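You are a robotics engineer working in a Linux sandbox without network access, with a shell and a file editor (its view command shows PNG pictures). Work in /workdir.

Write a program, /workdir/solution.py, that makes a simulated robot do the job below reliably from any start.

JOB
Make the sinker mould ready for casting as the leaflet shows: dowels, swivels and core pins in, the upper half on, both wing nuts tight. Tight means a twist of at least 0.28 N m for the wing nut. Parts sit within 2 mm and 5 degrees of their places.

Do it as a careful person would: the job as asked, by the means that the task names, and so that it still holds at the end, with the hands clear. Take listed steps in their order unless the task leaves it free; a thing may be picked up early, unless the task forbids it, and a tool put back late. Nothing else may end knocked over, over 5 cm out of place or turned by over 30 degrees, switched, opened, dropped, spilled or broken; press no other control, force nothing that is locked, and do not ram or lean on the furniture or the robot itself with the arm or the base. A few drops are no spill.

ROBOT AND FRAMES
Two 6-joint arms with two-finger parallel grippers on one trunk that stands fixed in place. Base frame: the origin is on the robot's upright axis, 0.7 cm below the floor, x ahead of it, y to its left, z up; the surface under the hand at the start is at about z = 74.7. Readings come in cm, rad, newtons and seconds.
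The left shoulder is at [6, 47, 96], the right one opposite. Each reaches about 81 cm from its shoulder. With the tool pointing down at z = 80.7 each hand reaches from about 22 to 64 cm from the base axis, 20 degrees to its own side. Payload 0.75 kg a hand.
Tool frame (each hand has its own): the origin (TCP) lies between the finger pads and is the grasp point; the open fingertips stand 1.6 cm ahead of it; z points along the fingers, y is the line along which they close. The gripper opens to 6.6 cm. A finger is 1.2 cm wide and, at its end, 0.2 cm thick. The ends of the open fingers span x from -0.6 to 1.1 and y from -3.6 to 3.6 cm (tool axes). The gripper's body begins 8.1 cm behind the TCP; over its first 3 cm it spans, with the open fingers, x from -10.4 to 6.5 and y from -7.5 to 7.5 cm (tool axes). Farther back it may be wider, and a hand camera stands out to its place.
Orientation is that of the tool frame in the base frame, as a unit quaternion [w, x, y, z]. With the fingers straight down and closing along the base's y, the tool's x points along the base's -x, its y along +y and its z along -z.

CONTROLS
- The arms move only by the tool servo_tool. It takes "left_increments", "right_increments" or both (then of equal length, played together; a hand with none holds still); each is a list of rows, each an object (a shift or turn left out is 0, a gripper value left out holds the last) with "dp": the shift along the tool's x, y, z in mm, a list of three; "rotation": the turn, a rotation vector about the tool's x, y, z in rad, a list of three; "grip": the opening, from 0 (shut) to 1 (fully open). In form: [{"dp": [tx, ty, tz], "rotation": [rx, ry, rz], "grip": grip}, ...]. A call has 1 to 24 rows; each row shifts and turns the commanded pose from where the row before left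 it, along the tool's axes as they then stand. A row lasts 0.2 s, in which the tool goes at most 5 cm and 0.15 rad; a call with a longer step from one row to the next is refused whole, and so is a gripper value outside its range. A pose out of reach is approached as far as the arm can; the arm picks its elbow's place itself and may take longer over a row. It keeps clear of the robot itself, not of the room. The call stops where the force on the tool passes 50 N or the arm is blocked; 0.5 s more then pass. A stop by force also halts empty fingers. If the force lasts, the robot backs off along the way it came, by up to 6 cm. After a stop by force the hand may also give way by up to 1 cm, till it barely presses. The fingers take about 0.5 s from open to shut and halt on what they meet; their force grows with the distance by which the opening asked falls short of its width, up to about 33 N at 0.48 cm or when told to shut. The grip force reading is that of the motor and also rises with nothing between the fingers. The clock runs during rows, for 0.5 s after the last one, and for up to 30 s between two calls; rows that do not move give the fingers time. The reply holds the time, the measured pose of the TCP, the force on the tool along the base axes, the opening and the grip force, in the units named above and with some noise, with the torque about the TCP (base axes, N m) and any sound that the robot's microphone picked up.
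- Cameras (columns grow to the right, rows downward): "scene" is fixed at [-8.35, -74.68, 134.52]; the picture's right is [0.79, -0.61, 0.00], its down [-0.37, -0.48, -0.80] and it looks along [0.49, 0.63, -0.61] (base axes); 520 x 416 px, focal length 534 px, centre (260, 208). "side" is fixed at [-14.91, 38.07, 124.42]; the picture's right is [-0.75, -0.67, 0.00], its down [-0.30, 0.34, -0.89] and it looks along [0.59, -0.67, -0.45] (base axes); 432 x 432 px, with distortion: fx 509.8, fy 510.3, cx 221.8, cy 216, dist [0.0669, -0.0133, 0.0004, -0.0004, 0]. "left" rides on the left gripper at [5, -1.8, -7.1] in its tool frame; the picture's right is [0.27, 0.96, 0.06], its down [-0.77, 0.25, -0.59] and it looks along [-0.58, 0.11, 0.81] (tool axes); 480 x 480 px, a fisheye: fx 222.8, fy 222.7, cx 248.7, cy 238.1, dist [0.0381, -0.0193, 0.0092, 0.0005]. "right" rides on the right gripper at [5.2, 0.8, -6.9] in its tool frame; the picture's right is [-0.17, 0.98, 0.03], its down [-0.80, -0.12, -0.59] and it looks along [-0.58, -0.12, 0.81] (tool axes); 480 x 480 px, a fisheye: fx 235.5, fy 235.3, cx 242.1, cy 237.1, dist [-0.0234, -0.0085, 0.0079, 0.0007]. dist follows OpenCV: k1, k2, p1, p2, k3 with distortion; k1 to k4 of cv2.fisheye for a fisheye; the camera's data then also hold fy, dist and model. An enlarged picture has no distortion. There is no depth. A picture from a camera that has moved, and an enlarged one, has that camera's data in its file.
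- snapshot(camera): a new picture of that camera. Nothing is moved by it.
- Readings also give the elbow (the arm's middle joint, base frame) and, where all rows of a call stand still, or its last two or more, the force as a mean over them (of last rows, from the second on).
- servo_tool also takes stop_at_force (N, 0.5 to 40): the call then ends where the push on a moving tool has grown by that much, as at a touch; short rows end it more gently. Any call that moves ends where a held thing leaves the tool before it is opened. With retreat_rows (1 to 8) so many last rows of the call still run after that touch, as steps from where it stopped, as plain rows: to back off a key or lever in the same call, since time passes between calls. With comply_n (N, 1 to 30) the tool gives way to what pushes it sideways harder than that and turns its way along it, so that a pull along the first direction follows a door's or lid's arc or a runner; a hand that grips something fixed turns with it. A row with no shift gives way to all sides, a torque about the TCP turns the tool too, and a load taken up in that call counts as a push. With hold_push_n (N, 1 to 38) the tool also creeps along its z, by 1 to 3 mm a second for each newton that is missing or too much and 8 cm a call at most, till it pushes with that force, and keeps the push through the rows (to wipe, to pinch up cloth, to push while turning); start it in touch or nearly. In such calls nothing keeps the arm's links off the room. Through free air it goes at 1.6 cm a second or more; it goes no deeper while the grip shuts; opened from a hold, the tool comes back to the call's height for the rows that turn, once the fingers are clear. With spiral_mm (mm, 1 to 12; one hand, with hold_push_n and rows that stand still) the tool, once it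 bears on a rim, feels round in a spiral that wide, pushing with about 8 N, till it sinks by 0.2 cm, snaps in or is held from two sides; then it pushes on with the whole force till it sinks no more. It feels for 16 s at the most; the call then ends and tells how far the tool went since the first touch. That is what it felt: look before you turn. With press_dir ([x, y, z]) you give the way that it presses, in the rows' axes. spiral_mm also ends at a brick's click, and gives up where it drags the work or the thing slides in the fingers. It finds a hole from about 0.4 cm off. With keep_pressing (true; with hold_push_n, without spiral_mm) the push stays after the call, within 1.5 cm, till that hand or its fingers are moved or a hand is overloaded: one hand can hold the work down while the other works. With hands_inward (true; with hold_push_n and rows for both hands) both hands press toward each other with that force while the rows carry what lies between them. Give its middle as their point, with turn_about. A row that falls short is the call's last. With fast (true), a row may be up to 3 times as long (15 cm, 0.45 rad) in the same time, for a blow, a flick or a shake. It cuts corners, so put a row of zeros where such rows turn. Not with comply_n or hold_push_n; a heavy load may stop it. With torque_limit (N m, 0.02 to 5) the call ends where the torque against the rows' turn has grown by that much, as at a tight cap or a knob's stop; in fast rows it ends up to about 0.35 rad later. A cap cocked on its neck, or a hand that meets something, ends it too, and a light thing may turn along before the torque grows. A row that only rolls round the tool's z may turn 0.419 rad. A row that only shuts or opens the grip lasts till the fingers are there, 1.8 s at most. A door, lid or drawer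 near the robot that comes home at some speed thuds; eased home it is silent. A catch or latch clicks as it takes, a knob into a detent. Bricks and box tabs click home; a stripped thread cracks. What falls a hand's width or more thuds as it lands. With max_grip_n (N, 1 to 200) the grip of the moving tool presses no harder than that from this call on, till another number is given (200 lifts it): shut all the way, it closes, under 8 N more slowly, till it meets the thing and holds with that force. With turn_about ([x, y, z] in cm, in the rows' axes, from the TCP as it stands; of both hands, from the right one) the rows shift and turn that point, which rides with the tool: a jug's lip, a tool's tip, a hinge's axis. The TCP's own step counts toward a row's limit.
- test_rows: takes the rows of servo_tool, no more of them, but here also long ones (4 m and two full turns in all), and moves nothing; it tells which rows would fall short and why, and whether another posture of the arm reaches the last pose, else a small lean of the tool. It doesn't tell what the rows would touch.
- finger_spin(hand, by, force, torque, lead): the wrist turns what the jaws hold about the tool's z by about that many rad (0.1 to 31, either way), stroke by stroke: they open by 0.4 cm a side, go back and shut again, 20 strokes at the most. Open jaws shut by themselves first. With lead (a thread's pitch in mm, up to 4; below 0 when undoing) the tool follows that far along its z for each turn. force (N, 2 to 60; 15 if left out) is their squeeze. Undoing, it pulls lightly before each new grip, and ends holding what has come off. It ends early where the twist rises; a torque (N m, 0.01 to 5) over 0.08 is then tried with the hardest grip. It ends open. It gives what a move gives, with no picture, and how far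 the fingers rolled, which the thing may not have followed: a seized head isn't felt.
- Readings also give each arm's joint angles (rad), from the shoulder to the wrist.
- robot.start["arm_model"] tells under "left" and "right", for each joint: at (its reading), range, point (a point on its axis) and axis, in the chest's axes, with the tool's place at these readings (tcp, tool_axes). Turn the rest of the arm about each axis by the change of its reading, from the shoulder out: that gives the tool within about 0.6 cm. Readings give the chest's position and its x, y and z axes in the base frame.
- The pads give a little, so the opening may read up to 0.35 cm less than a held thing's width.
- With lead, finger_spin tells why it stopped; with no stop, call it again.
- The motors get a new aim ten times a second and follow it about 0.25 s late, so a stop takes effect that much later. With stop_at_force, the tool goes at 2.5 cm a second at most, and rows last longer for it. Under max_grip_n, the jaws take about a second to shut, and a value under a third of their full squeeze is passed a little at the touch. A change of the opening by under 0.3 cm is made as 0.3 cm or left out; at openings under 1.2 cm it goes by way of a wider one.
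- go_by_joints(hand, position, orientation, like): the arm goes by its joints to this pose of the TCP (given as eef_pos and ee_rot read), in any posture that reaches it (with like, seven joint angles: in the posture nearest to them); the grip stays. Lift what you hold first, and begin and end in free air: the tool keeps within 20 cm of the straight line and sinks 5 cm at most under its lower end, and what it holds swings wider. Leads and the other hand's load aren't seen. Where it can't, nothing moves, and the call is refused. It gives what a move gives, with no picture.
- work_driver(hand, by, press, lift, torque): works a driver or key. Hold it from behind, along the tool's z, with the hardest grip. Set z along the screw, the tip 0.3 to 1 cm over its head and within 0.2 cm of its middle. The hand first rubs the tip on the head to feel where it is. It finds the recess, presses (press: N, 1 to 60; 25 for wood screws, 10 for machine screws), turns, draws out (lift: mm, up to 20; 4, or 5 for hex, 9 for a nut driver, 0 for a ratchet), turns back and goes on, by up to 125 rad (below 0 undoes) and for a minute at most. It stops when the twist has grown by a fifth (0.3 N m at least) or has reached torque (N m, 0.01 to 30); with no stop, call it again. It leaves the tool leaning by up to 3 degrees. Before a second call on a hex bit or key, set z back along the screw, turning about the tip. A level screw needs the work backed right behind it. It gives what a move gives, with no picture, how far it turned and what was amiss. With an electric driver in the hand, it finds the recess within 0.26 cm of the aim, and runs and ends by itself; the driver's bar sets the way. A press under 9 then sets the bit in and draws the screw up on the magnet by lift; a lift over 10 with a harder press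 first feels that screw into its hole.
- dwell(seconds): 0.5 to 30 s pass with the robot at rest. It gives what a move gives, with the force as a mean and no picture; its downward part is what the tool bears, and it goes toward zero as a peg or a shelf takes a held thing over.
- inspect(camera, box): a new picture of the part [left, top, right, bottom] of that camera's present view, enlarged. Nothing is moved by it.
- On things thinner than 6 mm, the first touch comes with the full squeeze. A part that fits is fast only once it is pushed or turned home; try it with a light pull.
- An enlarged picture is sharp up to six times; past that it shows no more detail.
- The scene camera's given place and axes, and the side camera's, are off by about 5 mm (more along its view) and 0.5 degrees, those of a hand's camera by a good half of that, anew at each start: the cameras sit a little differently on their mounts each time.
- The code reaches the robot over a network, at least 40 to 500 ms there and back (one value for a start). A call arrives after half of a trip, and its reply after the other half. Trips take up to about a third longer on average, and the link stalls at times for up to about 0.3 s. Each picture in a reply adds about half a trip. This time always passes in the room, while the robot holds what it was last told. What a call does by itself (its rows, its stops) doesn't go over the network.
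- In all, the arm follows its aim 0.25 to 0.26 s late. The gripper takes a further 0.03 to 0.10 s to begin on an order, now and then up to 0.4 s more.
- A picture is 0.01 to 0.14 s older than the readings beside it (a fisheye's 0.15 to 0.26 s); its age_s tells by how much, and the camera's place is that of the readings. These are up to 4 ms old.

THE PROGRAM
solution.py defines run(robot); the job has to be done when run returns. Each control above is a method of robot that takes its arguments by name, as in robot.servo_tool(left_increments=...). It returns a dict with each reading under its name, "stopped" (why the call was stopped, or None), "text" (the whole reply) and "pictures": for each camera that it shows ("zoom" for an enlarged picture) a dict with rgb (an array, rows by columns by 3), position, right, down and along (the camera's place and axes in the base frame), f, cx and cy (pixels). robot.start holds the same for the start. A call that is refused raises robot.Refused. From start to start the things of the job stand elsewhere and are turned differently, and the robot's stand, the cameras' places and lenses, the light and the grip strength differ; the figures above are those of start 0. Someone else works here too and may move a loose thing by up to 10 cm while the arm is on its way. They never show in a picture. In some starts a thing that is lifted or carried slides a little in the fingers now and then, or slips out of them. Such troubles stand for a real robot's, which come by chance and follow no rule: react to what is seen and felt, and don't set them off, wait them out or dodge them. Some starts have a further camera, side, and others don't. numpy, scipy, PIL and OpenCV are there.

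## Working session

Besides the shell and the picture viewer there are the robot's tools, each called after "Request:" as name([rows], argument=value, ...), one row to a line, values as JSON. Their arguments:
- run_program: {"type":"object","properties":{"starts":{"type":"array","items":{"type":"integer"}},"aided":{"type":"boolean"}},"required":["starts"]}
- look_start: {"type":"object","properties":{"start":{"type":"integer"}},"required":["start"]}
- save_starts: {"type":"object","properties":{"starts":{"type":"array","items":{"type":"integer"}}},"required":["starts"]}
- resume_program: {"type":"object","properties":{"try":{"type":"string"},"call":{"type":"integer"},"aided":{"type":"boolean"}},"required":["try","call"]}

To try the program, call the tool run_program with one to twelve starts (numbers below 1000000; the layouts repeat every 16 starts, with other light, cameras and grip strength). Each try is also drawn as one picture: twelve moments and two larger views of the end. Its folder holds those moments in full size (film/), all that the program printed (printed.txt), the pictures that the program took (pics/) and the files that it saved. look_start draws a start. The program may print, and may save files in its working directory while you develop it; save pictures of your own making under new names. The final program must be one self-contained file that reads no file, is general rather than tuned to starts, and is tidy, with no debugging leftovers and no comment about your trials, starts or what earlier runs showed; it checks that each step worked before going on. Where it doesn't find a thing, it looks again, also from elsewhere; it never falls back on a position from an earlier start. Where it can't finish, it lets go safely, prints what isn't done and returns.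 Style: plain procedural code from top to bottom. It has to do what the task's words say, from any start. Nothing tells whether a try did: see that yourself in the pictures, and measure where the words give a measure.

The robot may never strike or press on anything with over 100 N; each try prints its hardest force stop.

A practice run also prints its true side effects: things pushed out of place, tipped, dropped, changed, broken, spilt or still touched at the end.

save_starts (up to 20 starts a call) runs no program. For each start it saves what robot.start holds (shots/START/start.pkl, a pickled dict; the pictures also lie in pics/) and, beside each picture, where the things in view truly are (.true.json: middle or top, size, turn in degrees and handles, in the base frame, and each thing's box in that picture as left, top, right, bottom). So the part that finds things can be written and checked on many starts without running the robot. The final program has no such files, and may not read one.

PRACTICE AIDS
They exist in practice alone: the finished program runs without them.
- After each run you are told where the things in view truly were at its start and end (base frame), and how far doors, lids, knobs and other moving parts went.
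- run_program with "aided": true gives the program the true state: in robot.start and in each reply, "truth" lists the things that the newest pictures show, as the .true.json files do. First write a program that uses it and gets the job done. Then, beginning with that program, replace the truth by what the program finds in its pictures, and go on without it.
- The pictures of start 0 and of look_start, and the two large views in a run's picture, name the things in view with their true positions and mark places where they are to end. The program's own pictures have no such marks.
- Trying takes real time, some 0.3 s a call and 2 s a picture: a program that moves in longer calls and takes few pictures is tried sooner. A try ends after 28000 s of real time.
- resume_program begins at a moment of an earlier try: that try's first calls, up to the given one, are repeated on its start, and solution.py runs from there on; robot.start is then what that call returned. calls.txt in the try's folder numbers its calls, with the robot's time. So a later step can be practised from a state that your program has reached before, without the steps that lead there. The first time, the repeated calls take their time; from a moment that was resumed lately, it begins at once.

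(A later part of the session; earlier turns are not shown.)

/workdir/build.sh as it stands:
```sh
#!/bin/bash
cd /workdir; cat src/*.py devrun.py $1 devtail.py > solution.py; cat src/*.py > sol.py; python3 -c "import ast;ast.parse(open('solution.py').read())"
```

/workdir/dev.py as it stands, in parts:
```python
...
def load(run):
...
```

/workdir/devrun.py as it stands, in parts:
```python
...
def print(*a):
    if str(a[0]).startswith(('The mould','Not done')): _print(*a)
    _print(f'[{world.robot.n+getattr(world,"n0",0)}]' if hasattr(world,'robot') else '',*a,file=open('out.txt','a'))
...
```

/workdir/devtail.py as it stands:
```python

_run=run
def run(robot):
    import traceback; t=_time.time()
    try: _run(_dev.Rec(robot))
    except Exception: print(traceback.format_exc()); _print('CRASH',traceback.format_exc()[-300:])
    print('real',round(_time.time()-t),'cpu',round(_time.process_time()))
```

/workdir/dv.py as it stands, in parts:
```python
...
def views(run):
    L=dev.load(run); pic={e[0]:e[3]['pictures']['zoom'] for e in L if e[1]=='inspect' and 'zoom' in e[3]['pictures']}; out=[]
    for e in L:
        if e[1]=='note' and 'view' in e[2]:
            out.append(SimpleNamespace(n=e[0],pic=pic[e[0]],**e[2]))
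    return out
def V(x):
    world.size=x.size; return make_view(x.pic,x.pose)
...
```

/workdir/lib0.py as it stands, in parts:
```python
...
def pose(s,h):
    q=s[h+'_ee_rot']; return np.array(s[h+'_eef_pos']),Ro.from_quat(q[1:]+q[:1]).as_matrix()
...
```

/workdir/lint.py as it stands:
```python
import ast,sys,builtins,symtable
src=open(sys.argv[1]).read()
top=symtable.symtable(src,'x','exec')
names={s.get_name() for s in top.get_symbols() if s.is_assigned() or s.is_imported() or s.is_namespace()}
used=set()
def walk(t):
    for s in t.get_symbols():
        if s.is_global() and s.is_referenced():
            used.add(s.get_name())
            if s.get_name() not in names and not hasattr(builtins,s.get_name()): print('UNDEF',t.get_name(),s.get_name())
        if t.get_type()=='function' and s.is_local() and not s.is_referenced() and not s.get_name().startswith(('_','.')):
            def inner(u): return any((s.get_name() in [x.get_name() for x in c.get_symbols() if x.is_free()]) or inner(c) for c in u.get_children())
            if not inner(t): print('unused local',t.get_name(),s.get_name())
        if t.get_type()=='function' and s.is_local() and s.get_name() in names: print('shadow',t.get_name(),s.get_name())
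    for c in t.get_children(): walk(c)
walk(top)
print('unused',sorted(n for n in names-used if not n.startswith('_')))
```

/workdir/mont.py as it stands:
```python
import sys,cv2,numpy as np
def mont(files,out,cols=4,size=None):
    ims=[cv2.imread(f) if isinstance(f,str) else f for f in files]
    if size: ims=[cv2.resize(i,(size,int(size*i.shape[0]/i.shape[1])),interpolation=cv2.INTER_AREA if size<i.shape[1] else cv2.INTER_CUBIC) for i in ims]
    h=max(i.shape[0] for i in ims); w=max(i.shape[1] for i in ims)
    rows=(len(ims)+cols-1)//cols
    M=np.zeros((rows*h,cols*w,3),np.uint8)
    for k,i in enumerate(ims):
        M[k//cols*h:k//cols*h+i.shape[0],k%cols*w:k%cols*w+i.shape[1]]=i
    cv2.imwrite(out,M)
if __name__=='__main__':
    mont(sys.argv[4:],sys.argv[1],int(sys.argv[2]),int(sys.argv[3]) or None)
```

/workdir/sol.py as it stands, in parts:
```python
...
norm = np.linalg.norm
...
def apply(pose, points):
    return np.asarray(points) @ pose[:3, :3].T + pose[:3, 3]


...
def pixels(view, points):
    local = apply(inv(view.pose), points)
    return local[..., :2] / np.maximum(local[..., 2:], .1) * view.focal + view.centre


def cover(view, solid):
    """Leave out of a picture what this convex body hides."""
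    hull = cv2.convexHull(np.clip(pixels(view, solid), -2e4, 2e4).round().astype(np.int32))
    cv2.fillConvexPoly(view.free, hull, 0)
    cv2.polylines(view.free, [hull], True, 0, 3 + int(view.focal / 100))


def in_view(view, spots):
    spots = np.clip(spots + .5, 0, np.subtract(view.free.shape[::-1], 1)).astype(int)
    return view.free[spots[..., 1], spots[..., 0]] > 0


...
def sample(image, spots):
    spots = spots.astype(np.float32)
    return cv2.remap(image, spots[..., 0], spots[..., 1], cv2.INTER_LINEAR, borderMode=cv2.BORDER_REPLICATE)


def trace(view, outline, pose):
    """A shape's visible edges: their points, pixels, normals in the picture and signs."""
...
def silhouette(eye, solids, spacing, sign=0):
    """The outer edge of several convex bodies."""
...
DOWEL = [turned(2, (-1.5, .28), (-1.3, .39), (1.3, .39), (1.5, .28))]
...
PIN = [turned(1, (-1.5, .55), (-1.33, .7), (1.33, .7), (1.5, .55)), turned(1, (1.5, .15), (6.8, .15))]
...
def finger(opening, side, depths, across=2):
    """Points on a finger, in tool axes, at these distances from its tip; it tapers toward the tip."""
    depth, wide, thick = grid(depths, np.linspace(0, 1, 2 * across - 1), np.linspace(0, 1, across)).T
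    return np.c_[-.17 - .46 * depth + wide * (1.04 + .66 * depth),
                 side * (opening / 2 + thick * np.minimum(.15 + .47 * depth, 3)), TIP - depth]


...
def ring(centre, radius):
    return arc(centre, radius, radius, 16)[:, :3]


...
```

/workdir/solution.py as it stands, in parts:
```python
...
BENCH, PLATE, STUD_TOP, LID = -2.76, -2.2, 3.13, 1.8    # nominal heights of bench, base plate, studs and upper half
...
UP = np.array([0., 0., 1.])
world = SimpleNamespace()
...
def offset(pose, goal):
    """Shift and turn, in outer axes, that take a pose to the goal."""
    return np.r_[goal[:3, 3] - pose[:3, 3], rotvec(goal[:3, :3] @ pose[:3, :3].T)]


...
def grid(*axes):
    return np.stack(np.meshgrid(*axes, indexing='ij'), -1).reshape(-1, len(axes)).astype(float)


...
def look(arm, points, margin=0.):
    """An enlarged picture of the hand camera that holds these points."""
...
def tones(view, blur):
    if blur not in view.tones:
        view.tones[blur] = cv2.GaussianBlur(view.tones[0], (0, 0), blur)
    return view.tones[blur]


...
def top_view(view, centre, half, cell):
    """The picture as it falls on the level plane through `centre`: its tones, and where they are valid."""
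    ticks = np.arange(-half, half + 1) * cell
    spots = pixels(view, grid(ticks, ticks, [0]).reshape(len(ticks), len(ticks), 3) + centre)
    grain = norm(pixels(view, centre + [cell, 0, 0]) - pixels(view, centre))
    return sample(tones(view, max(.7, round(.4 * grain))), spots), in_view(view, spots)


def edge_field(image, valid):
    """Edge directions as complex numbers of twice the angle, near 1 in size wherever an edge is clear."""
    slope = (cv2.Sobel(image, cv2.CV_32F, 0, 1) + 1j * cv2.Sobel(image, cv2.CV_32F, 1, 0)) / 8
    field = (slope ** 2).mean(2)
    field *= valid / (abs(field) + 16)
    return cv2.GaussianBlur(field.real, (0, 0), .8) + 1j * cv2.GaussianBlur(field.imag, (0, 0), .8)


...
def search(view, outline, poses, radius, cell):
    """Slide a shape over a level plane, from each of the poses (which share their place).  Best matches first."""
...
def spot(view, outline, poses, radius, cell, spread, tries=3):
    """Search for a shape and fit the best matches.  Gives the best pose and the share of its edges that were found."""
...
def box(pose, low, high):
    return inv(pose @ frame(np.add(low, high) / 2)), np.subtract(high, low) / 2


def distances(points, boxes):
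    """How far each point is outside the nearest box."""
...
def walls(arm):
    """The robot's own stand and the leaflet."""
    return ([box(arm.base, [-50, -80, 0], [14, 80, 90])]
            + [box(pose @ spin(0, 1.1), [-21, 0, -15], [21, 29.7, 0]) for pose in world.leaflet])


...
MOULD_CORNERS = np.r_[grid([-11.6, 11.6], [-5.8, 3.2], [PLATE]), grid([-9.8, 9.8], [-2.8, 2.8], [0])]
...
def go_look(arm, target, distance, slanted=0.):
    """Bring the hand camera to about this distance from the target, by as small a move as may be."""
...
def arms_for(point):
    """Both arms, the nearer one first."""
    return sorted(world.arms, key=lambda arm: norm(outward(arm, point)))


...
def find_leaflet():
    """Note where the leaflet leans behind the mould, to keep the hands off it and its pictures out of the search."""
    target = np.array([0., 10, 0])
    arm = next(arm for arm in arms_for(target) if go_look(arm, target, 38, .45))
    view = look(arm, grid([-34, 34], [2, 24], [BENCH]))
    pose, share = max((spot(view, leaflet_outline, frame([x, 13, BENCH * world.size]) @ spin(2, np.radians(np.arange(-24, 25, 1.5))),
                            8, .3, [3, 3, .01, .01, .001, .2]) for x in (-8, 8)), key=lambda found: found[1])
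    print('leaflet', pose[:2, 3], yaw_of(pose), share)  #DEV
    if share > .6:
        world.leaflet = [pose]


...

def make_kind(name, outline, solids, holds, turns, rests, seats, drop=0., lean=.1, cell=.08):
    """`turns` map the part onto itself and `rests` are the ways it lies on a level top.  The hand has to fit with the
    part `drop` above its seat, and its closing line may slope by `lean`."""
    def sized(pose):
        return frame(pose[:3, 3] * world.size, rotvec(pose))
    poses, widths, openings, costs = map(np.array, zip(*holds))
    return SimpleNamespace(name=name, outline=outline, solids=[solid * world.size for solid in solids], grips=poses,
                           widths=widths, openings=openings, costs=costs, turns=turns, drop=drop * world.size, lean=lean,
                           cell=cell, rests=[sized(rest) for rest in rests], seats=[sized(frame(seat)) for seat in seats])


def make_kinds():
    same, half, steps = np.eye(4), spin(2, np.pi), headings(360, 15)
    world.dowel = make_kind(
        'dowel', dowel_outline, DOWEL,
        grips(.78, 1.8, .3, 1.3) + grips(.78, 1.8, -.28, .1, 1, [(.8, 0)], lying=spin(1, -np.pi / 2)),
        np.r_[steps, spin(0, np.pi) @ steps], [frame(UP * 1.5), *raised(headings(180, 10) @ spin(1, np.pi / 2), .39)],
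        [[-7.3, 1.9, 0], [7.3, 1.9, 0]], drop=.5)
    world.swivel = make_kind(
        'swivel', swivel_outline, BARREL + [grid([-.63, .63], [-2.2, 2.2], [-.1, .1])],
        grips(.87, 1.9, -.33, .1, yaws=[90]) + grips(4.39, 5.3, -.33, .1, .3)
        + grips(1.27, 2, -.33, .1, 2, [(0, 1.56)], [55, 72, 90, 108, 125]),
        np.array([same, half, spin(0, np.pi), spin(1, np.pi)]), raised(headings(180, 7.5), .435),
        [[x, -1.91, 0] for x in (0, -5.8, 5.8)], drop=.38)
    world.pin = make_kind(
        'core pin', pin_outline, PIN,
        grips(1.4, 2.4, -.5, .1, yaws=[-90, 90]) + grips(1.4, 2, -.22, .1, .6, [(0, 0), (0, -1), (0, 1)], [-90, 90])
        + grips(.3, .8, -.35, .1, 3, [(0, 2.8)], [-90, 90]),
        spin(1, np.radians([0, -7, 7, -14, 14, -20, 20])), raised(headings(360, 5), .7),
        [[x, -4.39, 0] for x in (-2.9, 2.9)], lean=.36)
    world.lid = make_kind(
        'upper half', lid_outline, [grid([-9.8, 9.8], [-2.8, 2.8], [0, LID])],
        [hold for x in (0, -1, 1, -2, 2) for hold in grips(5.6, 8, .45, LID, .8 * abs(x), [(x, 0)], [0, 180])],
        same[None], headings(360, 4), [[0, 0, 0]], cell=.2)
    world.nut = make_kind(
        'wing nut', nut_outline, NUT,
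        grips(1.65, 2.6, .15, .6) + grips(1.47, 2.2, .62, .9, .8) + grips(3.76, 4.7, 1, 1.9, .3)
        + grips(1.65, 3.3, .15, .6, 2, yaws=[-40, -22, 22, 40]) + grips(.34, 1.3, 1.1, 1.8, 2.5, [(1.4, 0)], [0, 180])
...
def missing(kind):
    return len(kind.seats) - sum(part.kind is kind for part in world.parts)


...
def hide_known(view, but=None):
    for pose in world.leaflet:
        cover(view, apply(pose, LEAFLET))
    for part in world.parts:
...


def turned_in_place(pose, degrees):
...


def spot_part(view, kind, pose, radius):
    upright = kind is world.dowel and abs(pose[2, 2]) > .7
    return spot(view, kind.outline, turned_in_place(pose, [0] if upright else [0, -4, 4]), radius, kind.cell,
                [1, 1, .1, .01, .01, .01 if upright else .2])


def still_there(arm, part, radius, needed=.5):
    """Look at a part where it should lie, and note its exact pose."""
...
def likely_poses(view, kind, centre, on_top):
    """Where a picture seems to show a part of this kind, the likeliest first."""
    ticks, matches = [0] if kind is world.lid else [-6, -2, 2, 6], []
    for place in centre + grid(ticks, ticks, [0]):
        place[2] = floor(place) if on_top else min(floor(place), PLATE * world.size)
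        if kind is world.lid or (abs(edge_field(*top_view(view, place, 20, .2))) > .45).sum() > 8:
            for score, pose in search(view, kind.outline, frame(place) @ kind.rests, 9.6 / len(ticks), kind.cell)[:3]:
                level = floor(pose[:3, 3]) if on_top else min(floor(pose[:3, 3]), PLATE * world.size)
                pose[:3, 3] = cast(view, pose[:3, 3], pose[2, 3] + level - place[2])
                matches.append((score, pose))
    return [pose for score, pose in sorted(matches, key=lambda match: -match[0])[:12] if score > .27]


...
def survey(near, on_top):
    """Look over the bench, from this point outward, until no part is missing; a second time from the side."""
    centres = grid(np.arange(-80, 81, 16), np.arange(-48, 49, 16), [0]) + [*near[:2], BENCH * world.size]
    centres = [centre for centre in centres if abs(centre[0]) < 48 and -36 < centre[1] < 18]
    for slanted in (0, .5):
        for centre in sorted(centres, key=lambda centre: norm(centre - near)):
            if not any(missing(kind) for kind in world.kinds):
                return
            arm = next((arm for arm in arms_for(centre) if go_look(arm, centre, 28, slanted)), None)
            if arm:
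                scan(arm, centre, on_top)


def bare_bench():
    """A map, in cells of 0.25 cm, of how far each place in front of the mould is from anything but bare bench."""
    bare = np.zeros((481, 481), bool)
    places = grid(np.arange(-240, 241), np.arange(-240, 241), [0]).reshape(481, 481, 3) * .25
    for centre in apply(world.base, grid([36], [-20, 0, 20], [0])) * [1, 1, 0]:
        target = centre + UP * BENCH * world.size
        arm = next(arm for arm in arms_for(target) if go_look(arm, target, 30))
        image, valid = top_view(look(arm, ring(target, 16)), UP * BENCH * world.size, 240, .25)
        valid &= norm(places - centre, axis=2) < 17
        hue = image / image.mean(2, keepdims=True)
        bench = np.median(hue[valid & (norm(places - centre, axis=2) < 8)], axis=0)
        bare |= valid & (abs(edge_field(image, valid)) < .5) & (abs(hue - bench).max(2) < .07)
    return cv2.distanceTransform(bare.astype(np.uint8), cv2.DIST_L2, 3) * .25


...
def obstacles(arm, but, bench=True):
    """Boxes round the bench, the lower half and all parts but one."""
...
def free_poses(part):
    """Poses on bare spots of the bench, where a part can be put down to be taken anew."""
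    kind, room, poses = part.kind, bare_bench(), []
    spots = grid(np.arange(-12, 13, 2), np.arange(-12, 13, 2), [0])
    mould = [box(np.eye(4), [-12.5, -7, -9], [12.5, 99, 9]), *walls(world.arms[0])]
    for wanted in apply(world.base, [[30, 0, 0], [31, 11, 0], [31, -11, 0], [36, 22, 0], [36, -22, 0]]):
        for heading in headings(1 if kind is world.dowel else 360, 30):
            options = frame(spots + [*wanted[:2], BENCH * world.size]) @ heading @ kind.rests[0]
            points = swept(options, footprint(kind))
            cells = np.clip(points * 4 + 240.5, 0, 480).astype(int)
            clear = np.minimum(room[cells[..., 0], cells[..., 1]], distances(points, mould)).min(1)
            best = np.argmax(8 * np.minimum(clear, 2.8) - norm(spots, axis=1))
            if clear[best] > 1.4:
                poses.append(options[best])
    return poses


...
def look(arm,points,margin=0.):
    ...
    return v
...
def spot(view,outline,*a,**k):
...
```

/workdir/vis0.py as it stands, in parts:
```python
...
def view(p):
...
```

View /workdir/tmp/a.png

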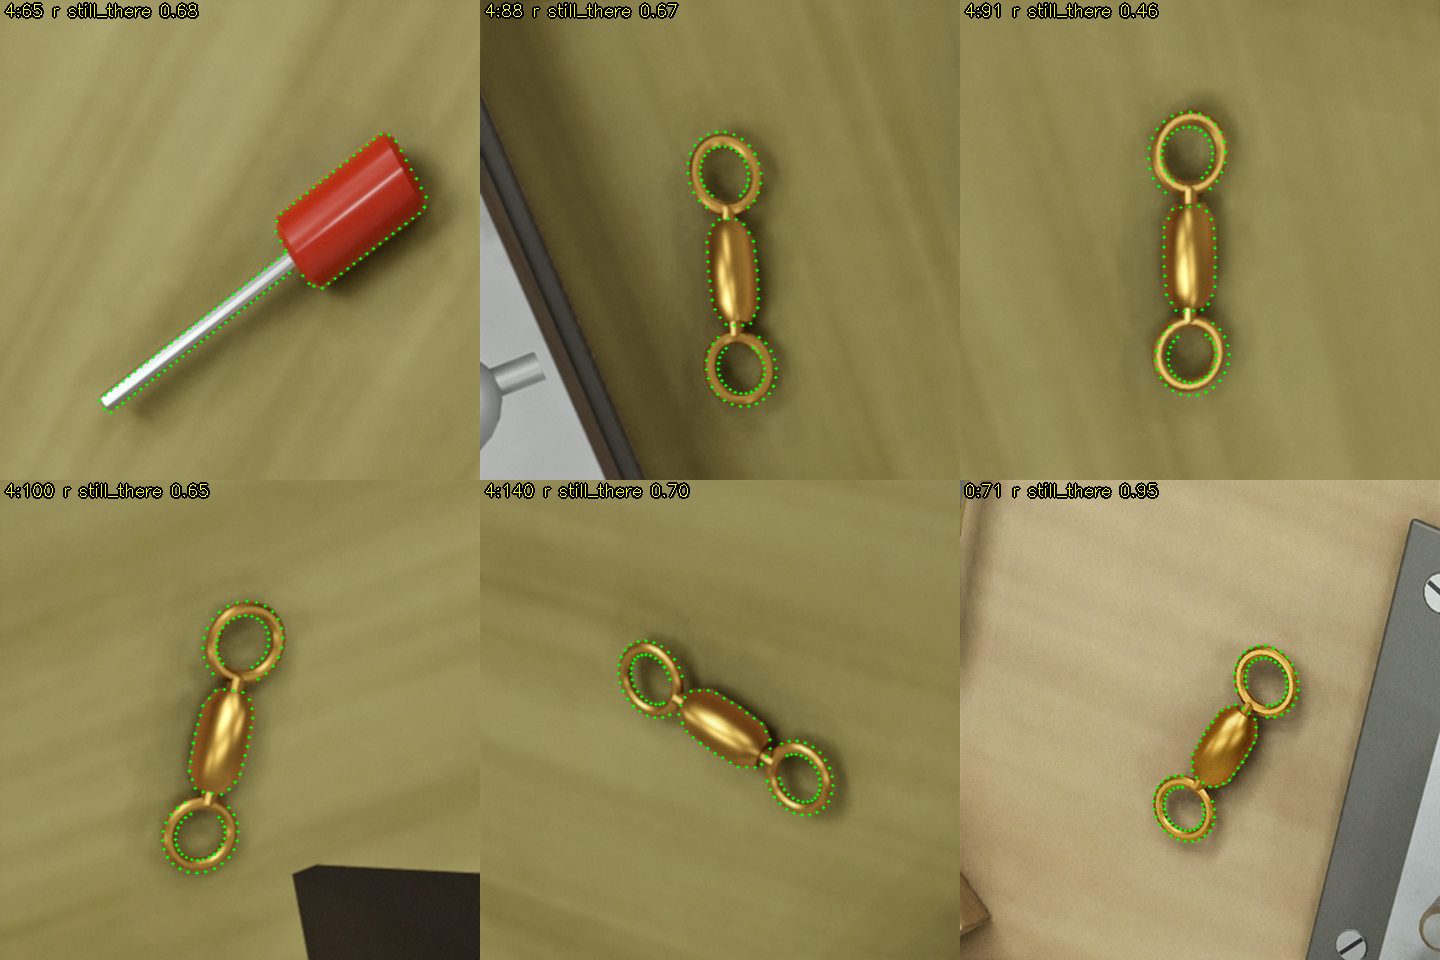

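```bash
cd /workdir && cat > t17.py <<'E'
from dv import *
L=pickle.load(open('layouts.pkl','rb'))
for i in range(16):
    r=glob.glob(f'runs/01[56]_start{i}')[0]; o={'dowel':[],'core pin':[]}
    for x in views(r):
        if x.by!='run': continue
        v=V(x)
        for side in (-1,1): cover(v,apply(x.tool,finger(x.gap,side,[-.04,6.5])))
        for name,P in L[i][1]:
            if name in o:
                sol_=(DOWEL if name=='dowel' else PIN)[:1]
                _,s,n,_=trace(v,lambda e:silhouette(e,sol_,.2),P)
                c=s.mean(0)
                if not in_view(v,s).all() or norm(v.pose[:3,3]-P[:3,3])>45: continue
                w=.22*v.focal/norm(v.pose[:3,3]-P[:3,3])
                a,b=[np.median(sample(v.rgb,(s+k*w*n)[None])[0],0) for k in (1,-1)]
                o[name].append(np.r_[a,b])
    d=np.array(o['dowel']); p=np.array(o['core pin'])
    print(i,'dowel',d[:,:3].max(1).min(),d[:,:3].max(),d[:,3:].max(1).min(),d[:,3:].max(),'pin',*[(f(p[:,k]/p[:,k+1])).round(2) for k in (0,3) for f in (np.min,np.max)])
E
python3 t17.py
```

```text
0 dowel 16.5 39.5 110.0 151.0 pin 2.68 4.85 1.21 1.43
1 dowel 23.0 54.0 102.0 140.0 pin 2.36 6.48 1.25 1.71
2 dowel 27.0 86.5 119.0 151.0 pin 2.18 3.64 1.24 1.53
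3 dowel 13.0 149.0 38.0 164.0 pin 1.69 2.61 1.37 1.53
4 dowel 7.5 48.0 42.0 142.0 pin 1.18 3.36 1.11 2.52
5 dowel 19.5 70.0 134.0 164.0 pin 1.7 3.24 1.11 1.23
6 dowel 24.0 44.0 98.0 135.5 pin 1.35 3.22 1.39 1.9
7 dowel 25.0 92.5 44.0 222.5 pin 1.38 1.72 1.23 2.17
8 dowel 26.0 80.0 127.0 173.5 pin 1.8 3.28 1.19 1.32
9 dowel 18.0 26.0 93.0 123.0 pin 2.18 3.77 1.13 1.26
10 dowel 9.0 40.5 42.0 120.0 pin 2.59 3.83 1.38 1.58
11 dowel 19.5 60.0 71.0 151.5 pin 2.72 3.68 1.17 1.25
12 dowel 48.5 82.5 137.5 182.0 pin 2.2 4.73 1.33 1.69
13 dowel 24.5 45.0 118.5 167.0 pin 3.14 4.0 1.21 1.32
14 dowel 20.0 35.0 84.5 164.5 pin 1.94 3.4 1.08 1.46
15 dowel 16.5 41.0 84.0 179.0 pin 1.38 3.6 1.22 1.31
```

```bash
cd /workdir && cat > t17.py <<'E'
from dv import *
L=pickle.load(open('layouts.pkl','rb')); ims=[]
for i in range(16):
    r=glob.glob(f'runs/01[56]_start{i}')[0]; vs=[]
    for x in views(r):
        if x.by!='run': continue
        v=V(x)
        for side in (-1,1): cover(v,apply(x.tool,finger(x.gap,side,[-.04,6.5])))
        vs.append(v)
    for name,P in L[i][1]:
        if name in ('dowel','core pin'):
            ok=[v for v in vs if in_view(v,pixels(v,ring(P[:3,3],1.5))).all()]
            if not ok: ims.append(np.zeros((60,60,3),np.uint8)); continue
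            v=min(ok,key=lambda v:norm(v.pose[:3,3]-P[:3,3]))
            ims.append(cv2.getRectSubPix(v.rgb[:,:,::-1].copy(),(60,60),tuple(map(float,pixels(v,P[:3,3])))))
mont(ims,'tmp/a.png',16,90)
E
python3 t17.py
```

```text
(no output)
```

View /workdir/tmp/a.png

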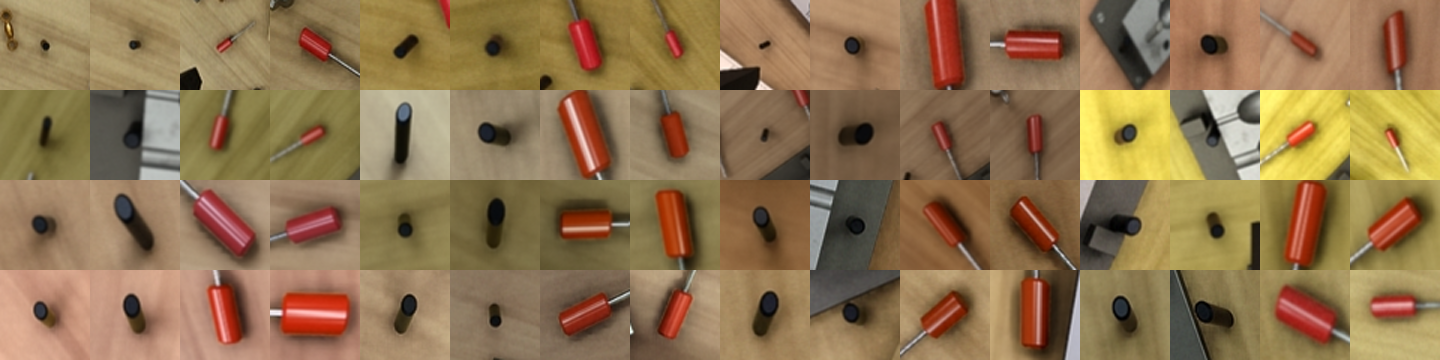

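```bash
cd /workdir && cat > ed.py <<'E'
import glob
def sub(old,new,cnt=1):
    hits=[p for p in glob.glob('/workdir/src/*.py') if old in open(p).read()]
    assert len(hits)==1 and open(hits[0]).read().count(old)==cnt,(hits,old)
    s=open(hits[0]).read(); open(hits[0],'w').write(s.replace(old,new))
def fn(name,new):
    """replace a whole top-level function"""
    import re
    for p in glob.glob('/workdir/src/*.py'):
        s=open(p).read(); m=re.search(r'^def %s\(.*?(?=\n\n\n|\Z)'%name,s,re.S|re.M)
        if m:
            open(p,'w').write(s[:m.start()]+(new.strip('\n')+s[m.end():] if new.strip() else s[m.end():].lstrip('\n'))); return
    assert 0,name
E
python3 - <<'E'
from ed import *
fn('spot_part','''
def has_colour(view, kind, pose):
    """Whether a part of a telling colour stands out by it from its surroundings."""
    if kind.colour is None:
        return True
    _, spots, normals, _ = trace(view, lambda eye: silhouette(eye, [kind.solids[0] / world.size], .2), pose)
    step = .22 * view.focal / norm(offset(view.pose, pose)[:3]) * normals
    inner, outer = np.log(sample(view.tones[0], np.array([spots + step, spots - step])))
    shown = in_view(view, spots)
    return ((inner - outer)[shown] @ kind.colour > .1).sum() > .65 * shown.sum()


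def spot_part(view, kind, pose, radius):
    upright = kind is world.dowel and abs(pose[2, 2]) > .7
    pose, share = spot(view, kind.outline, turned_in_place(pose, [0] if upright else [0, -4, 4]), radius, kind.cell,
                       [1, 1, .1, .01, .01, .01 if upright else .2])
    return pose, share * (1 if has_colour(view, kind, pose) else .55)
''')
sub('''                matches.append((score, pose))
    return [pose''','''                matches.append((score * (1 if has_colour(view, kind, pose) else .55), pose))
    return [pose''')
fn('scan','''
def close_in(point, distance, slanted):
    """Bring the nearest hand camera that can see this point over it.  Gives its arm."""
    return next((arm for arm in arms_for(point) if go_look(arm, point, distance, slanted)), None)


def scan(view, centre, on_top):
    """Find the missing parts within 8 cm of this point; on top of the mould too, if asked.  What seems to be one is
    looked at again from nearer by."""
    if not on_top:
        cover(view, MOULD_CORNERS[4:] * world.size)
    for kind in (world.lid, world.pin, world.nut, world.swivel, world.dowel):
        hide_known(view)
        checked, large = [], kind is world.lid
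        for guess in likely_poses(view, kind, centre, on_top) if missing(kind) else []:
            pose, share = spot_part(view, kind, guess, .5)
            if missing(kind) and share > .55 and all(norm(offset(pose, other)) > .6 for other in checked):
                checked.append(pose)
                part = SimpleNamespace(kind=kind, pose=pose, seat=None)
                print('candidate', kind.name, round(share, 2))  #DEV
                arm = close_in(pose[:3, 3], 28 if large else 20, .35)
                if arm and still_there(arm, part, .8, .8 if large else .56):
                    world.parts.append(part)
                    hide_known(view)
''')
sub('''            arm = next((arm for arm in arms_for(centre) if go_look(arm, centre, 28, slanted)), None)
            if arm:
                scan(arm, centre, on_top)''','''            arm = close_in(centre, 28, slanted)
            if arm:
                scan(look(arm, ring(centre, 14)), centre, on_top)''')
fn('bare_bench','''
def bare_bench():
    """A map, in cells of 0.25 cm, of how far each place in front of the mould is from anything but bare bench."""
    bare = np.zeros((481, 481), bool)
    places = grid(np.arange(-240, 241), np.arange(-240, 241)).reshape(481, 481, 2) * .25
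    for centre in grid([-14, 4, 22], [-15], [BENCH * world.size]):
        image, valid = top_view(look(close_in(centre, 30, 0), ring(centre, 16)), centre * UP, 240, .25)
        hue = image / image.mean(2, keepdims=True)
        bench = np.median(hue[valid & (abs(places - [4, -15]) < [18, 8]).all(2)], axis=0)
        bare |= (valid & (norm(places - centre[:2], axis=2) < 17) & (abs(edge_field(image, valid)) < .7)
                 & (abs(hue - bench).max(2) < .07))
    return cv2.distanceTransform(bare.astype(np.uint8), cv2.DIST_L2, 3) * .25
''')
sub("arm = next(arm for arm in arms_for(target) if go_look(arm, target, 38, .45))\n    view = look(arm, grid([-34, 34], [2, 24], [BENCH]))","view = look(close_in(np.array([0., 10, 0]), 38, .45), grid([-34, 34], [2, 24], [BENCH]))")
sub("    target = np.array([0., 10, 0])\n","")
sub("drop=0., lean=.1, cell=.08):","drop=0., lean=.1, cell=.08, colour=None):")
sub("cell=cell, rests=","cell=cell, colour=colour, rests=")
sub("[7.3, 1.9, 0]], drop=.5)","[7.3, 1.9, 0]], drop=.5, colour=[-1, 0, 0])")
sub("lean=.36)","lean=.36, colour=[1, -1, 0])")
sub("""    mould = [box(np.eye(4), [-12.5, -7, -9], [12.5, 99, 9]), *walls(world.arms[0])]""","""    taken = [box(np.eye(4), [-12.5, -7, -9], [12.5, 99, 9]), *obstacles(world.arms[0], part, bench=False)]""")
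sub("distances(points, mould)","distances(points, taken)")
E
./build.sh x0.py; python3 lint.py solution.py | grep -v "shadow\|unused local"
```

```text
unused ['rep', 'restore', 'truth0']
```

Request:
run_program(starts=[0,1,4])

```text
start 0: the program ran to its end; ended at 1796 s after 1115 calls; force stops 1, the hardest at 50 N; side effects: none; picture: runs/032_start0/film.png
truly, at the start (base frame, cm): upper mould half middle [39.0, 8.0, 75.5], turned 17.0 degrees; black dowel pin middle [32.4, -3.9, 76.1], turned -64.0 degrees; black dowel pin middle [45.1, -43.2, 76.1], turned -10.0 degrees; brass swivel middle [32.4, -8.0, 75.1], turned 121.0 degrees; brass swivel middle [39.0, 2.5, 75.1], turned -68.0 degrees; brass swivel middle [44.6, -25.8, 75.1], turned 66.0 degrees; red core pin middle [40.9, -30.7, 75.3], turned -97.0 degrees; red core pin middle [33.3, -47.1, 75.3], turned 170.0 degrees; wing nut middle [33.0, -12.7, 75.6], turned 6.0 degrees; wing nut middle [36.2, -41.1, 75.6], turned 156.0 degrees; dowel block middle [47.8, -33.5, 75.3], turned -137.0 degrees; red hook tin middle [36.9, -66.7, 75.5], turned -58.0 degrees; leaflet middle [68.4, -22.9, 87.9], turned -88.0 degrees
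truly, at the end (base frame, cm): upper mould half middle [45.9, -12.6, 78.5], turned -94.0 degrees; black dowel pin middle [47.3, -19.5, 77.4], turned -48.0 degrees; black dowel pin middle [48.1, -5.8, 77.4], turned 3.0 degrees; brass swivel middle [44.3, -7.0, 77.3], turned -93.0 degrees; brass swivel middle [43.9, -17.9, 77.3], turned -93.0 degrees; brass swivel middle [44.1, -12.4, 77.3], turned -93.0 degrees; red core pin middle [44.4, -9.7, 77.3], turned -94.0 degrees; red core pin middle [44.0, -14.8, 77.4], turned -85.0 degrees; wing nut middle [46.3, -4.6, 80.6], turned 75.0 degrees; wing nut middle [45.5, -20.5, 80.0], turned 145.0 degrees; silver thumb nut middle [42.3, 46.3, 75.6], turned -74.0 degrees; silver thumb nut middle [48.7, 45.4, 75.6], turned -74.0 degrees; dowel block middle [47.8, -33.5, 75.3], turned -137.0 degrees; red hook tin middle [36.9, -66.7, 75.5], turned -58.0 degrees; washer rest middle [51.9, 60.5, 75.3], turned -93.0 degrees; blue jig pack middle [48.3, -68.7, 75.5], turned -37.0 degrees
truly, parts that move: white postal box right front ear turns from 90 (shut) to 0 (open) degrees: -0 at the start, -0 to -0 on the way, -0 at the end; white postal box right side turns from 90 (shut) to 0 (open) degrees: 0 at the start, 0 to 0 on the way, 0 at the end
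Not done: not every wing nut is in place

start 1: the program ran to its end; ended at 783 s after 469 calls; force stops 0; side effects: mould top is still touched; picture: runs/032_start1/film.png
truly, at the start (base frame, cm): upper mould half middle [46.9, 29.6, 75.5], turned -49.0 degrees; black dowel pin middle [37.5, -16.1, 76.0], turned -177.0 degrees; black dowel pin middle [29.5, 25.8, 76.0], turned -149.0 degrees; brass swivel middle [32.1, 15.1, 75.0], turned -137.0 degrees; brass swivel middle [34.5, 8.6, 75.0], turned 48.0 degrees; brass swivel middle [52.8, 9.9, 75.0], turned -31.0 degrees; red core pin middle [32.1, -15.1, 75.3], turned 118.0 degrees; red core pin middle [51.7, -22.4, 75.3], turned -15.0 degrees; wing nut middle [42.8, -25.5, 75.6], turned 86.0 degrees; wing nut middle [31.8, -8.7, 75.6], turned -87.0 degrees; dowel block middle [48.2, -13.0, 75.3], turned -70.0 degrees; leaflet middle [67.2, 0.5, 87.8], turned -92.0 degrees; blue jig pack middle [41.8, -42.8, 75.4], turned -36.0 degrees
truly, at the end (base frame, cm): upper mould half middle [43.8, 6.7, 79.5], turned -90.0 degrees; black dowel pin middle [45.7, -0.3, 77.4], turned -74.0 degrees; black dowel pin middle [45.7, 14.0, 77.9], turned -105.0 degrees; brass swivel middle [41.8, 12.5, 77.3], turned 91.0 degrees; brass swivel middle [41.8, 6.8, 77.3], turned 90.0 degrees; brass swivel middle [41.9, 1.1, 77.3], turned -90.0 degrees; red core pin middle [42.1, 9.0, 77.6], turned -85.0 degrees; red core pin middle [42.2, 3.9, 77.3], turned -89.0 degrees; wing nut middle [42.8, -25.5, 75.6], turned 86.0 degrees; wing nut middle [31.8, -8.7, 75.6], turned -87.0 degrees; dowel block middle [48.2, -13.0, 75.3], turned -70.0 degrees; leaflet middle [67.2, 0.5, 87.8], turned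 -92.0 degrees; red hook tin middle [28.4, -53.6, 75.4], turned -67.0 degrees; blue jig pack middle [41.8, -42.8, 75.4], turned -36.0 degrees; white postal box inner wall middle [44.9, -64.5, 74.7], turned to -0.0 degrees (shut 90.0, open 0.0); white postal box right front ear middle [32.4, -69.5, 74.7], turned to -0.0 degrees (shut 90.0, open 0.0)
truly, parts that move: white postal box inner wall turns from 90 (shut) to 0 (open) degrees: -0 at the start, -0 to -0 on the way, -0 at the end; white postal box right front ear turns from 90 (shut) to 0 (open) degrees: -0 at the start, -0 to -0 on the way, -0 at the end; white postal box wall top turns from 90 (shut) to 0 (open) degrees: -0 at the start, -0 to -0 on the way, -0 at the end; white postal box front wall turns from 90 (shut) to 0 (open) degrees: -0 at the start, -0 to -0 on the way, -0 at the end
CRASH ^^^^^^^^^^^^^^^^^^^^^^^^^^^^^^^^^^^^^^^^^^^^^^^^^^^^^^^^^^^^^^^^^^^^^^^^^^^^^^^^^^^
cv2.error: OpenCV(4.12.0) /io/opencv/modules/imgproc/src/imgwarp.cpp:1713: error: (-215:Assertion failed) dst.cols < SHRT_MAX && dst.rows < SHRT_MAX && src.cols < SHRT_MAX && src.rows < SHRT_MAX in function 'remap'

start 4: the program ran to its end; ended at 1290 s after 742 calls; force stops 1, the hardest at 51 N; side effects: none; picture: runs/032_start4/film.png
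truly, at the start (base frame, cm): upper mould half middle [42.2, 12.6, 75.6], turned 2.0 degrees; black dowel pin middle [28.5, 4.1, 76.2], turned 68.0 degrees; black dowel pin middle [48.0, -12.4, 76.8], turned 20.0 degrees; brass swivel middle [57.3, -9.1, 75.2], turned -16.0 degrees; brass swivel middle [36.8, -25.2, 75.2], turned -114.0 degrees; brass swivel middle [49.1, -31.2, 75.2], turned -14.0 degrees; red core pin middle [31.3, -2.0, 75.4], turned 27.0 degrees; red core pin middle [37.1, -15.6, 75.4], turned 164.0 degrees; wing nut middle [42.9, 0.3, 75.7], turned -80.0 degrees; wing nut middle [43.9, -8.9, 75.7], turned 122.0 degrees; dowel block middle [54.3, -25.6, 75.4], turned -30.0 degrees
truly, at the end (base frame, cm): upper mould half middle [42.2, 12.6, 75.6], turned 2.0 degrees; black dowel pin middle [53.4, -14.5, 77.6], turned 108.0 degrees; black dowel pin middle [52.7, -15.0, 79.0], turned 52.0 degrees; brass swivel middle [57.3, -9.1, 75.2], turned -16.0 degrees; brass swivel middle [36.8, -25.2, 75.2], turned -114.0 degrees; brass swivel middle [49.1, -31.2, 75.2], turned -14.0 degrees; red core pin middle [31.3, -2.0, 75.4], turned 27.0 degrees; red core pin middle [37.1, -15.6, 75.4], turned 164.0 degrees; wing nut middle [42.9, 0.3, 75.7], turned -80.0 degrees; wing nut middle [43.9, -8.9, 75.7], turned 122.0 degrees; silver thumb nut middle [42.2, 48.4, 75.7], turned -49.0 degrees; silver thumb nut middle [47.3, 50.5, 75.7], turned -123.0 degrees; red hook tin middle [40.6, -59.8, 75.6], turned -140.0 degrees; blue jig pack middle [50.4, -58.1, 75.6], turned -57.0 degrees; washer rest middle [53.9, 61.9, 75.4], turned -140.0 degrees; dowel block middle [54.3, -25.6, 75.4], turned -30.0 degrees
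truly, parts that move: white postal box inner wall turns from 90 (shut) to 0 (open) degrees: -0 at the start, -0 to -0 on the way, -0 at the end; white postal box wall top turns from 90 (shut) to 0 (open) degrees: -0 at the start, -0 to -0 on the way, -0 at the end; white postal box right front ear turns from 90 (shut) to 0 (open) degrees: -0 at the start, -0 to -0 on the way, -0 at the end
Not done: not every dowel is in place
```

```bash
cd /workdir; cat > lg.sh <<'E'
#!/bin/bash
# lg.sh 032/0 lo hi [exclude-regex]
awk -v lo=$2 -v hi=$3 '{n=substr($1,2)+0; if($1!~/^\[/)n=p; p=n; if(n>=lo&&n<=hi)print}' /workdir/runs/${1/\//_start}/out.txt | grep -Ev "${4:-XXXX}" | sed -E 's/ +/ /g; s/\[ /[/g; s/ \]/]/g; s/([ \[-])0\./\1./g; s/(\.[0-9]{2})[0-9]{3,}/\1/g' | cut -c1-170
E
chmod +x lg.sh; ./lg.sh 032/0 60 9999 "settle|candid|sight|seen|press|rub|down|rolled| nut \[| mould" | head -120
```

```text
[60] leaflet [10.137 13.815] .08 .89
[143] PLAN dowel right .0 final .73 [1.02 .76 1.37 -.01 1.02 2.11] [.59 .72 1.38 -.01 1.05 .37] [6.8 2.1]
[152] gripped .59 .73 [.035 -.021 .003] [-.02 -.036 -.003 -.005 -.003 -.003]
[154] held [.005 .012 .022 -.004 -.002 -.009] 1.0 1.0 .59 -1.5
[156] held [-.008 .008 .017 .004 -.02 -.008] 1.0 1.0 .59 .2
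[169] TROUBLE the dowel does not go in
[173] held [.012 -.016 -.01 -.001 -.003 .006] 1.0 1.0 .59 1.3
[179] PLAN dowel right .0 final .73 [1.02 .76 1.36 .01 1.02 2.1] [.59 .72 1.38 -.01 1.05 .37] [6.8 2.1]
[188] gripped .59 .73 [-.028 .078 -.075] [-.064 .12 .046 .01 .002 .]
[190] held [-.019 .003 .009 .006 .029 -.003] 1.0 1.0 .59 -2.4
[192] held [.001 -.007 .013 .002 -.037 .001] 1.0 1.0 .59 .9
[205] TROUBLE the dowel does not go in
[209] held [-.003 .033 .033 -.026 -.04 .001] 1.0 1.0 .59 .4
[215] PLAN dowel right .0 final .73 [1.02 .75 1.37 .01 1.02 2.1] [.59 .72 1.38 -.01 1.05 .37] [6.8 2.1]
[225] gripped .59 .73 [.024 .066 -.057] [-.053 .046 .057 -.005 -.006 .]
[227] held [.025 .023 .04 .004 -.002 -.008] 1.0 1.0 .59 -1.6
[229] held [-.036 -.001 .004 .008 -.017 -.004] 1.0 1.0 .59 1.0
[250] top [.05 -.123 1.818] 1.8 1.0
[258] PLAN dowel right .16 final .73 [-.07 .5 1.93 .46 .78 1.2] [.67 .94 .99 .31 1.1 1.9] [-6.3 1.9]
[269] gripped .59 .73 [-.077 -.018 -.004] [.104 -.026 -.031 .009 -.012 .002]
[271] held [-.01 -.009 -.009 -.004 .001 -.005] .67 .67 .59 -2.7
[273] held [-.154 -.011 .307 -.002 .017 -.001] .58 .61 .59 .2
[289] top [-.001 .037 2.484] 1.91 1.0
[303] PLAN swivel right .0 final .82 [.51 .62 1.71 -. .83 -2.23] [.73 .79 1.28 -.01 1.09 .78] [. -1.5]
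[311] gripped .71 .82 [.039 -.025 -.031] [-.02 .055 .021 .002 .001 .001]
[313] held [.03 -.047 -.021 .002 .012 -.002] .96 .96 .71 -1.8
[316] held [.019 .011 -.005 -.002 -.003 .003] .98 .98 .71 .9
[328] sits swivel [-.007 .001 .02 -.015 .001 -.004] .97
[328] PLAN swivel right .01 final .82 [.97 .71 1.53 -. .92 .41] [.81 .92 1.02 -.01 1.22 -2.29] [-5.4 -2.1]
[337] gripped .71 .82 [-.068 -.039 .014] [-.013 .049 -.054 -.003 .004 .001]
[339] held [-.045 -.003 -.012 .004 .006 .001] 1.0 1.0 .71 -1.9
[342] held [-.007 -.031 .007 .002 -.001 .] .98 .98 .71 .5
[353] sits swivel [.017 -.062 .003 .014 .006 .004] .97
[353] PLAN swivel right .1 final .82 [1.02 1.01 .94 -.15 1.04 .7] [.72 .6 1.66 -.22 .76 .91] [5.4 -1.7]
[363] gripped .71 .82 [.01 -.069 .008] [.209 -.032 .008 -.001 .001 .001]
[365] held [-.019 .019 -.061 .001 .007 .003] 1.0 1.0 .71 -2.4
[367] held [.024 -.033 .008 -.007 .003 .002] .98 .98 .71 -1.2
[385] sits swivel [.037 .088 .023 -.011 -.002 .001] .96
[385] PLAN core pin right .0 final 1.32 [.47 .46 2.03 -.01 .66 .58] [.8 .81 1.25 -.01 1.09 .84] [-2.7 -3.8]
[393] gripped 1.18 1.32 [.004 -.031 -.039] [.031 -.007 .039 .009 .002 .003]
[395] held [-.006 -.025 -.038 -.001 . .004] 1.0 1.0 1.18 -1.8
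[397] held [.006 .008 -.018 -.003 -.009 -.005] 1.0 1.0 1.18 .5
[414] sits core pin [-.048 -.103 -.009 .018 -.003 -.01] .41
[414] PLAN core pin right .0 final 1.32 [.1 .29 2.37 -. .49 -1.31] [.77 .73 1.41 -.1 1.1 -2.28] [2.6 -4.4]
[421] gripped 1.18 1.32 [.002 .023 .008] [-.001 -.023 -.048 -.002 . -.003]
[423] held [-.029 -.034 -.016 . -.009 -.005] .94 .94 1.18 -2.0
[425] held [-.091 -.011 .307 -.001 -.076 -.01] .84 .9 1.18 .6
[436] sits core pin [.051 .051 .025 .017 -.002 .002] .52
[445] PLAN upper half left 1.4 relay 5.26 [1. .76 1.45 -.44 .88 1.57] [1.2 .95 1.06 .13 .85 -.51] [-1.6 -19.6]
[448] TROUBLE the upper half is not where it was
[462] PLAN upper half right 1.36 final 5.26 [1.18 1.06 .83 -.19 1.13 -2.21] [.77 .95 .96 -.15 1.4 -.72] [-.4 .]
[471] gripped 5.24 5.26 [.048 -.008 .003] [-.024 .042 .007 -. .006 -.002]
[472] heave 1.17 [-. -.051 .027 .003 -.023 .]
[473] STOP stopped in row 6 (right hand): the arm was blocked; the commanded pose is now the measured one []
[473] TROUBLE stopped in row 6 (right hand): the arm was blocked; the commanded pose is now the measured one
[478] held [.06 -.035 -.019 .01 .046 .001] .99 .99 5.24 .84
[484] PLAN upper half right 1.3 final 5.26 [1.18 1.05 .85 -.19 1.12 -2.2] [.77 .95 .96 -.15 1.4 -.72] [-.4 .]
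[493] gripped 5.24 5.26 [.058 -.029 -.04] [-.044 .055 .051 .004 .003 .001]
[494] heave 1.50 [-.001 -.032 . .003 -.006 -.006]
[496] held [-.026 -.014 .055 -.001 -.001 .002] .99 .99 5.24 .84
[498] held [-.065 -.005 .408 -. .002 -.003] .7 .91 5.24 .24
[500] held [-.039 .012 .025 -.001 -. .001] .96 .96 5.24 1.6
[510] held [.028 -.014 .018 -.003 -.001 -.] .91 .91 5.24 5.8
[513] held [-.011 -.011 -.009 -. .005 .] .93 .93 5.24 7.5
[517] held [.004 -.001 -.013 -.001 -.003 -.] .94 .94 5.24 4.0
[521] held [-. -.004 -.018 .002 -.001 .] .92 .92 5.24 6.5
[525] held [.021 .019 .004 -.001 .001 .] .94 .94 5.24 6.1
[529] held [-.003 -.009 -.02 -. .007 -.001] .94 .94 5.24 5.1
[533] held [-.002 -.005 -.012 .002 -.004 -.002] .95 .95 5.24 5.9
[537] held [.014 .006 -.005 -.001 . -.] .93 .93 5.24 4.9
[541] held [.009 .002 .029 -.001 .007 .001] .93 .93 5.24 7.3
[545] held [.02 .02 -.011 .001 -.005 .] .93 .93 5.24 7.6
[549] held [-.007 -.013 .001 . -.003 -.] .93 .93 5.24 9.8
[553] held [-.014 .002 -.018 . .001 -.001] .95 .95 5.24 6.5
[557] held [.016 .017 .01 -.001 -.006 .001] .94 .94 5.24 6.19
[561] held [-.026 -.003 -.015 . .006 .001] .93 .93 5.24 6.1
[565] held [.045 .002 .019 . .021 -.001] .95 .95 5.24 3.9
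[569] held [.062 -.01 -.013 -.001 .031 .001] .95 .95 5.24 7.0
[573] held [.032 -.001 .013 .001 .022 -.002] .93 .93 5.24 6.0
[577] held [.063 .005 -.013 .001 .028 .002] .95 .95 5.24 5.5
[581] held [.045 .014 .012 -.001 .029 .001] .93 .93 5.24 9.5
[586] held [.01 -.013 -.019 -.002 .019 .] .93 .93 5.24 5.1
[590] held [.019 -.003 .014 . .02 .] .93 .93 5.24 3.9
[595] sits upper half [.004 -.049 .264 .006 -.028 -.005] .96
[595] PLAN wing nut right .0 final 1.55 [.19 .35 2.25 -. .55 .59] [.6 .61 1.49 -.01 1.05 -.93] [7.7 .]
[607] gripped 1.4 1.55 [.087 -.02 -.004] [-.052 .11 .017 .006 -.001 .009]
[609] held [-.008 .023 .018 -.003 -.016 .007] .93 .93 1.4 -1.8
[611] held [-.072 -.036 -.033 . -.001 .002] .93 .93 1.4 .5
[681] STOP stopped in row 8 (right hand): the torque grew by the amount asked; the commanded pose is now the measured one []
[682] twist 1.667 [.428 .128 -.188] [.3 -.1 -4.6 .04 -.06 .21] .21 1.98
[683] twist 1.845 [.419 .11 -.189] [-.3 . .1 -.07 .02 .] -.0 2.05
[684] twist 1.96 [.458 .121 -.208] [-3.4 -2.2 1.8 -.04 .03 .33] .31 2.14
[685] twist 2.084 [.475 .092 -.21] [-3.5 -1.6 .8 -.09 -.06 .53] .51 2.14
[686] twist 2.217 [.498 .072 -.22] [-.9 -1.8 3.8 -.2 .07 .57] .57 2.17
[687] STOP stopped in row 2 (right hand): the held thing left the tool; the commanded pose is now the measured one []
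[688] PLAN wing nut right .06 final 1.55 [.98 .56 1.84 -.29 .64 1.09] [.78 .86 1.03 .1 1.08 -.53] [-8.1 .]
[696] gripped 1.36 1.55 [.026 -.024 .022] [.026 .013 -.046 .007 .007 -.003]
[698] held [.006 -.031 .074 .005 -.01 -.014] .89 .89 1.36 -2.2
[700] held [-.009 .014 .024 .018 .003 .023] .72 .72 1.36 .1
[716] STOP stopped in row 5 (right hand): the torque grew by the amount asked; the commanded pose is now the measured one []
[717] twist -1.03 [-.226 -.07 .265] [1.9 1.4 .2 .01 .05 .09] .09 2.11
[718] twist -.96 [-.264 -.099 .255] [2.9 3.8 2.4 -.13 .03 .7] .69 1.77
[726] STOP stopped in row 5 (right hand): the torque grew by the amount asked; the commanded pose is now the measured one []
[727] twist -.777 [-.224 -.028 -.125] [-.8 -1.5 -.4 .03 -.05 .] .0 2.08
[728] twist -.634 [-.262 -.028 -.104] [2. 2.2 -.6 .02 .08 .04] .03 2.11
[729] twist -.539 [-.283 -.018 -.085] [4.6 3. -.1 -.16 -.05 .55] .54 2.17
[730] twist -.428 [-.308 .016 -.084] [5.7 4.2 4.4 -.19 .02 .8] .79 2.23
[731] STOP stopped in row 2 (right hand): the held thing left the tool; the commanded pose is now the measured one []
[737] STOP stopped in row 4 (right hand): the torque grew by the amount asked; the commanded pose is now the measured one []
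[738] twist -.319 [-.103 .117 -.126] [.5 .8 . -.04 .04 .08] .08 1.89
[739] twist -.237 [-.123 .147 -.115] [2.9 2.3 -.4 -.03 .08 .71] .71 1.83
[746] STOP stopped in row 5 (right hand): the torque grew by the amount asked; the commanded pose is now the measured one []
[747] twist -.054 [.149 .216 -.131] [-1.4 -3.4 2.5 .06 -.05 .44] .43 1.98
[748] twist .084 [.284 .228 -.083] [-5.6 -6.4 6.2 .1 -.03 .59] .56 2.17
[755] STOP stopped in row 5 (right hand): the torque grew by the amount asked; the commanded pose is now the measured one []
[756] twist .19 [.104 .155 -.079] [-1.5 -.5 -.1 .01 -.02 .] -.0 2.01
[757] twist .278 [.114 .167 -.079] [2.4 1.1 .2 -.09 . .47] .48 2.11
[758] twist .386 [.15 .171 -.07] [-.7 -1.5 -.4 -.2 -.09 .86] .86 2.29
[759] STOP stopped in row 2 (right hand): the held thing left the tool; the commanded pose is now the measured one []
[765] STOP stopped in row 5 (right hand): the torque grew by the amount asked; the commanded pose is now the measured one []
```

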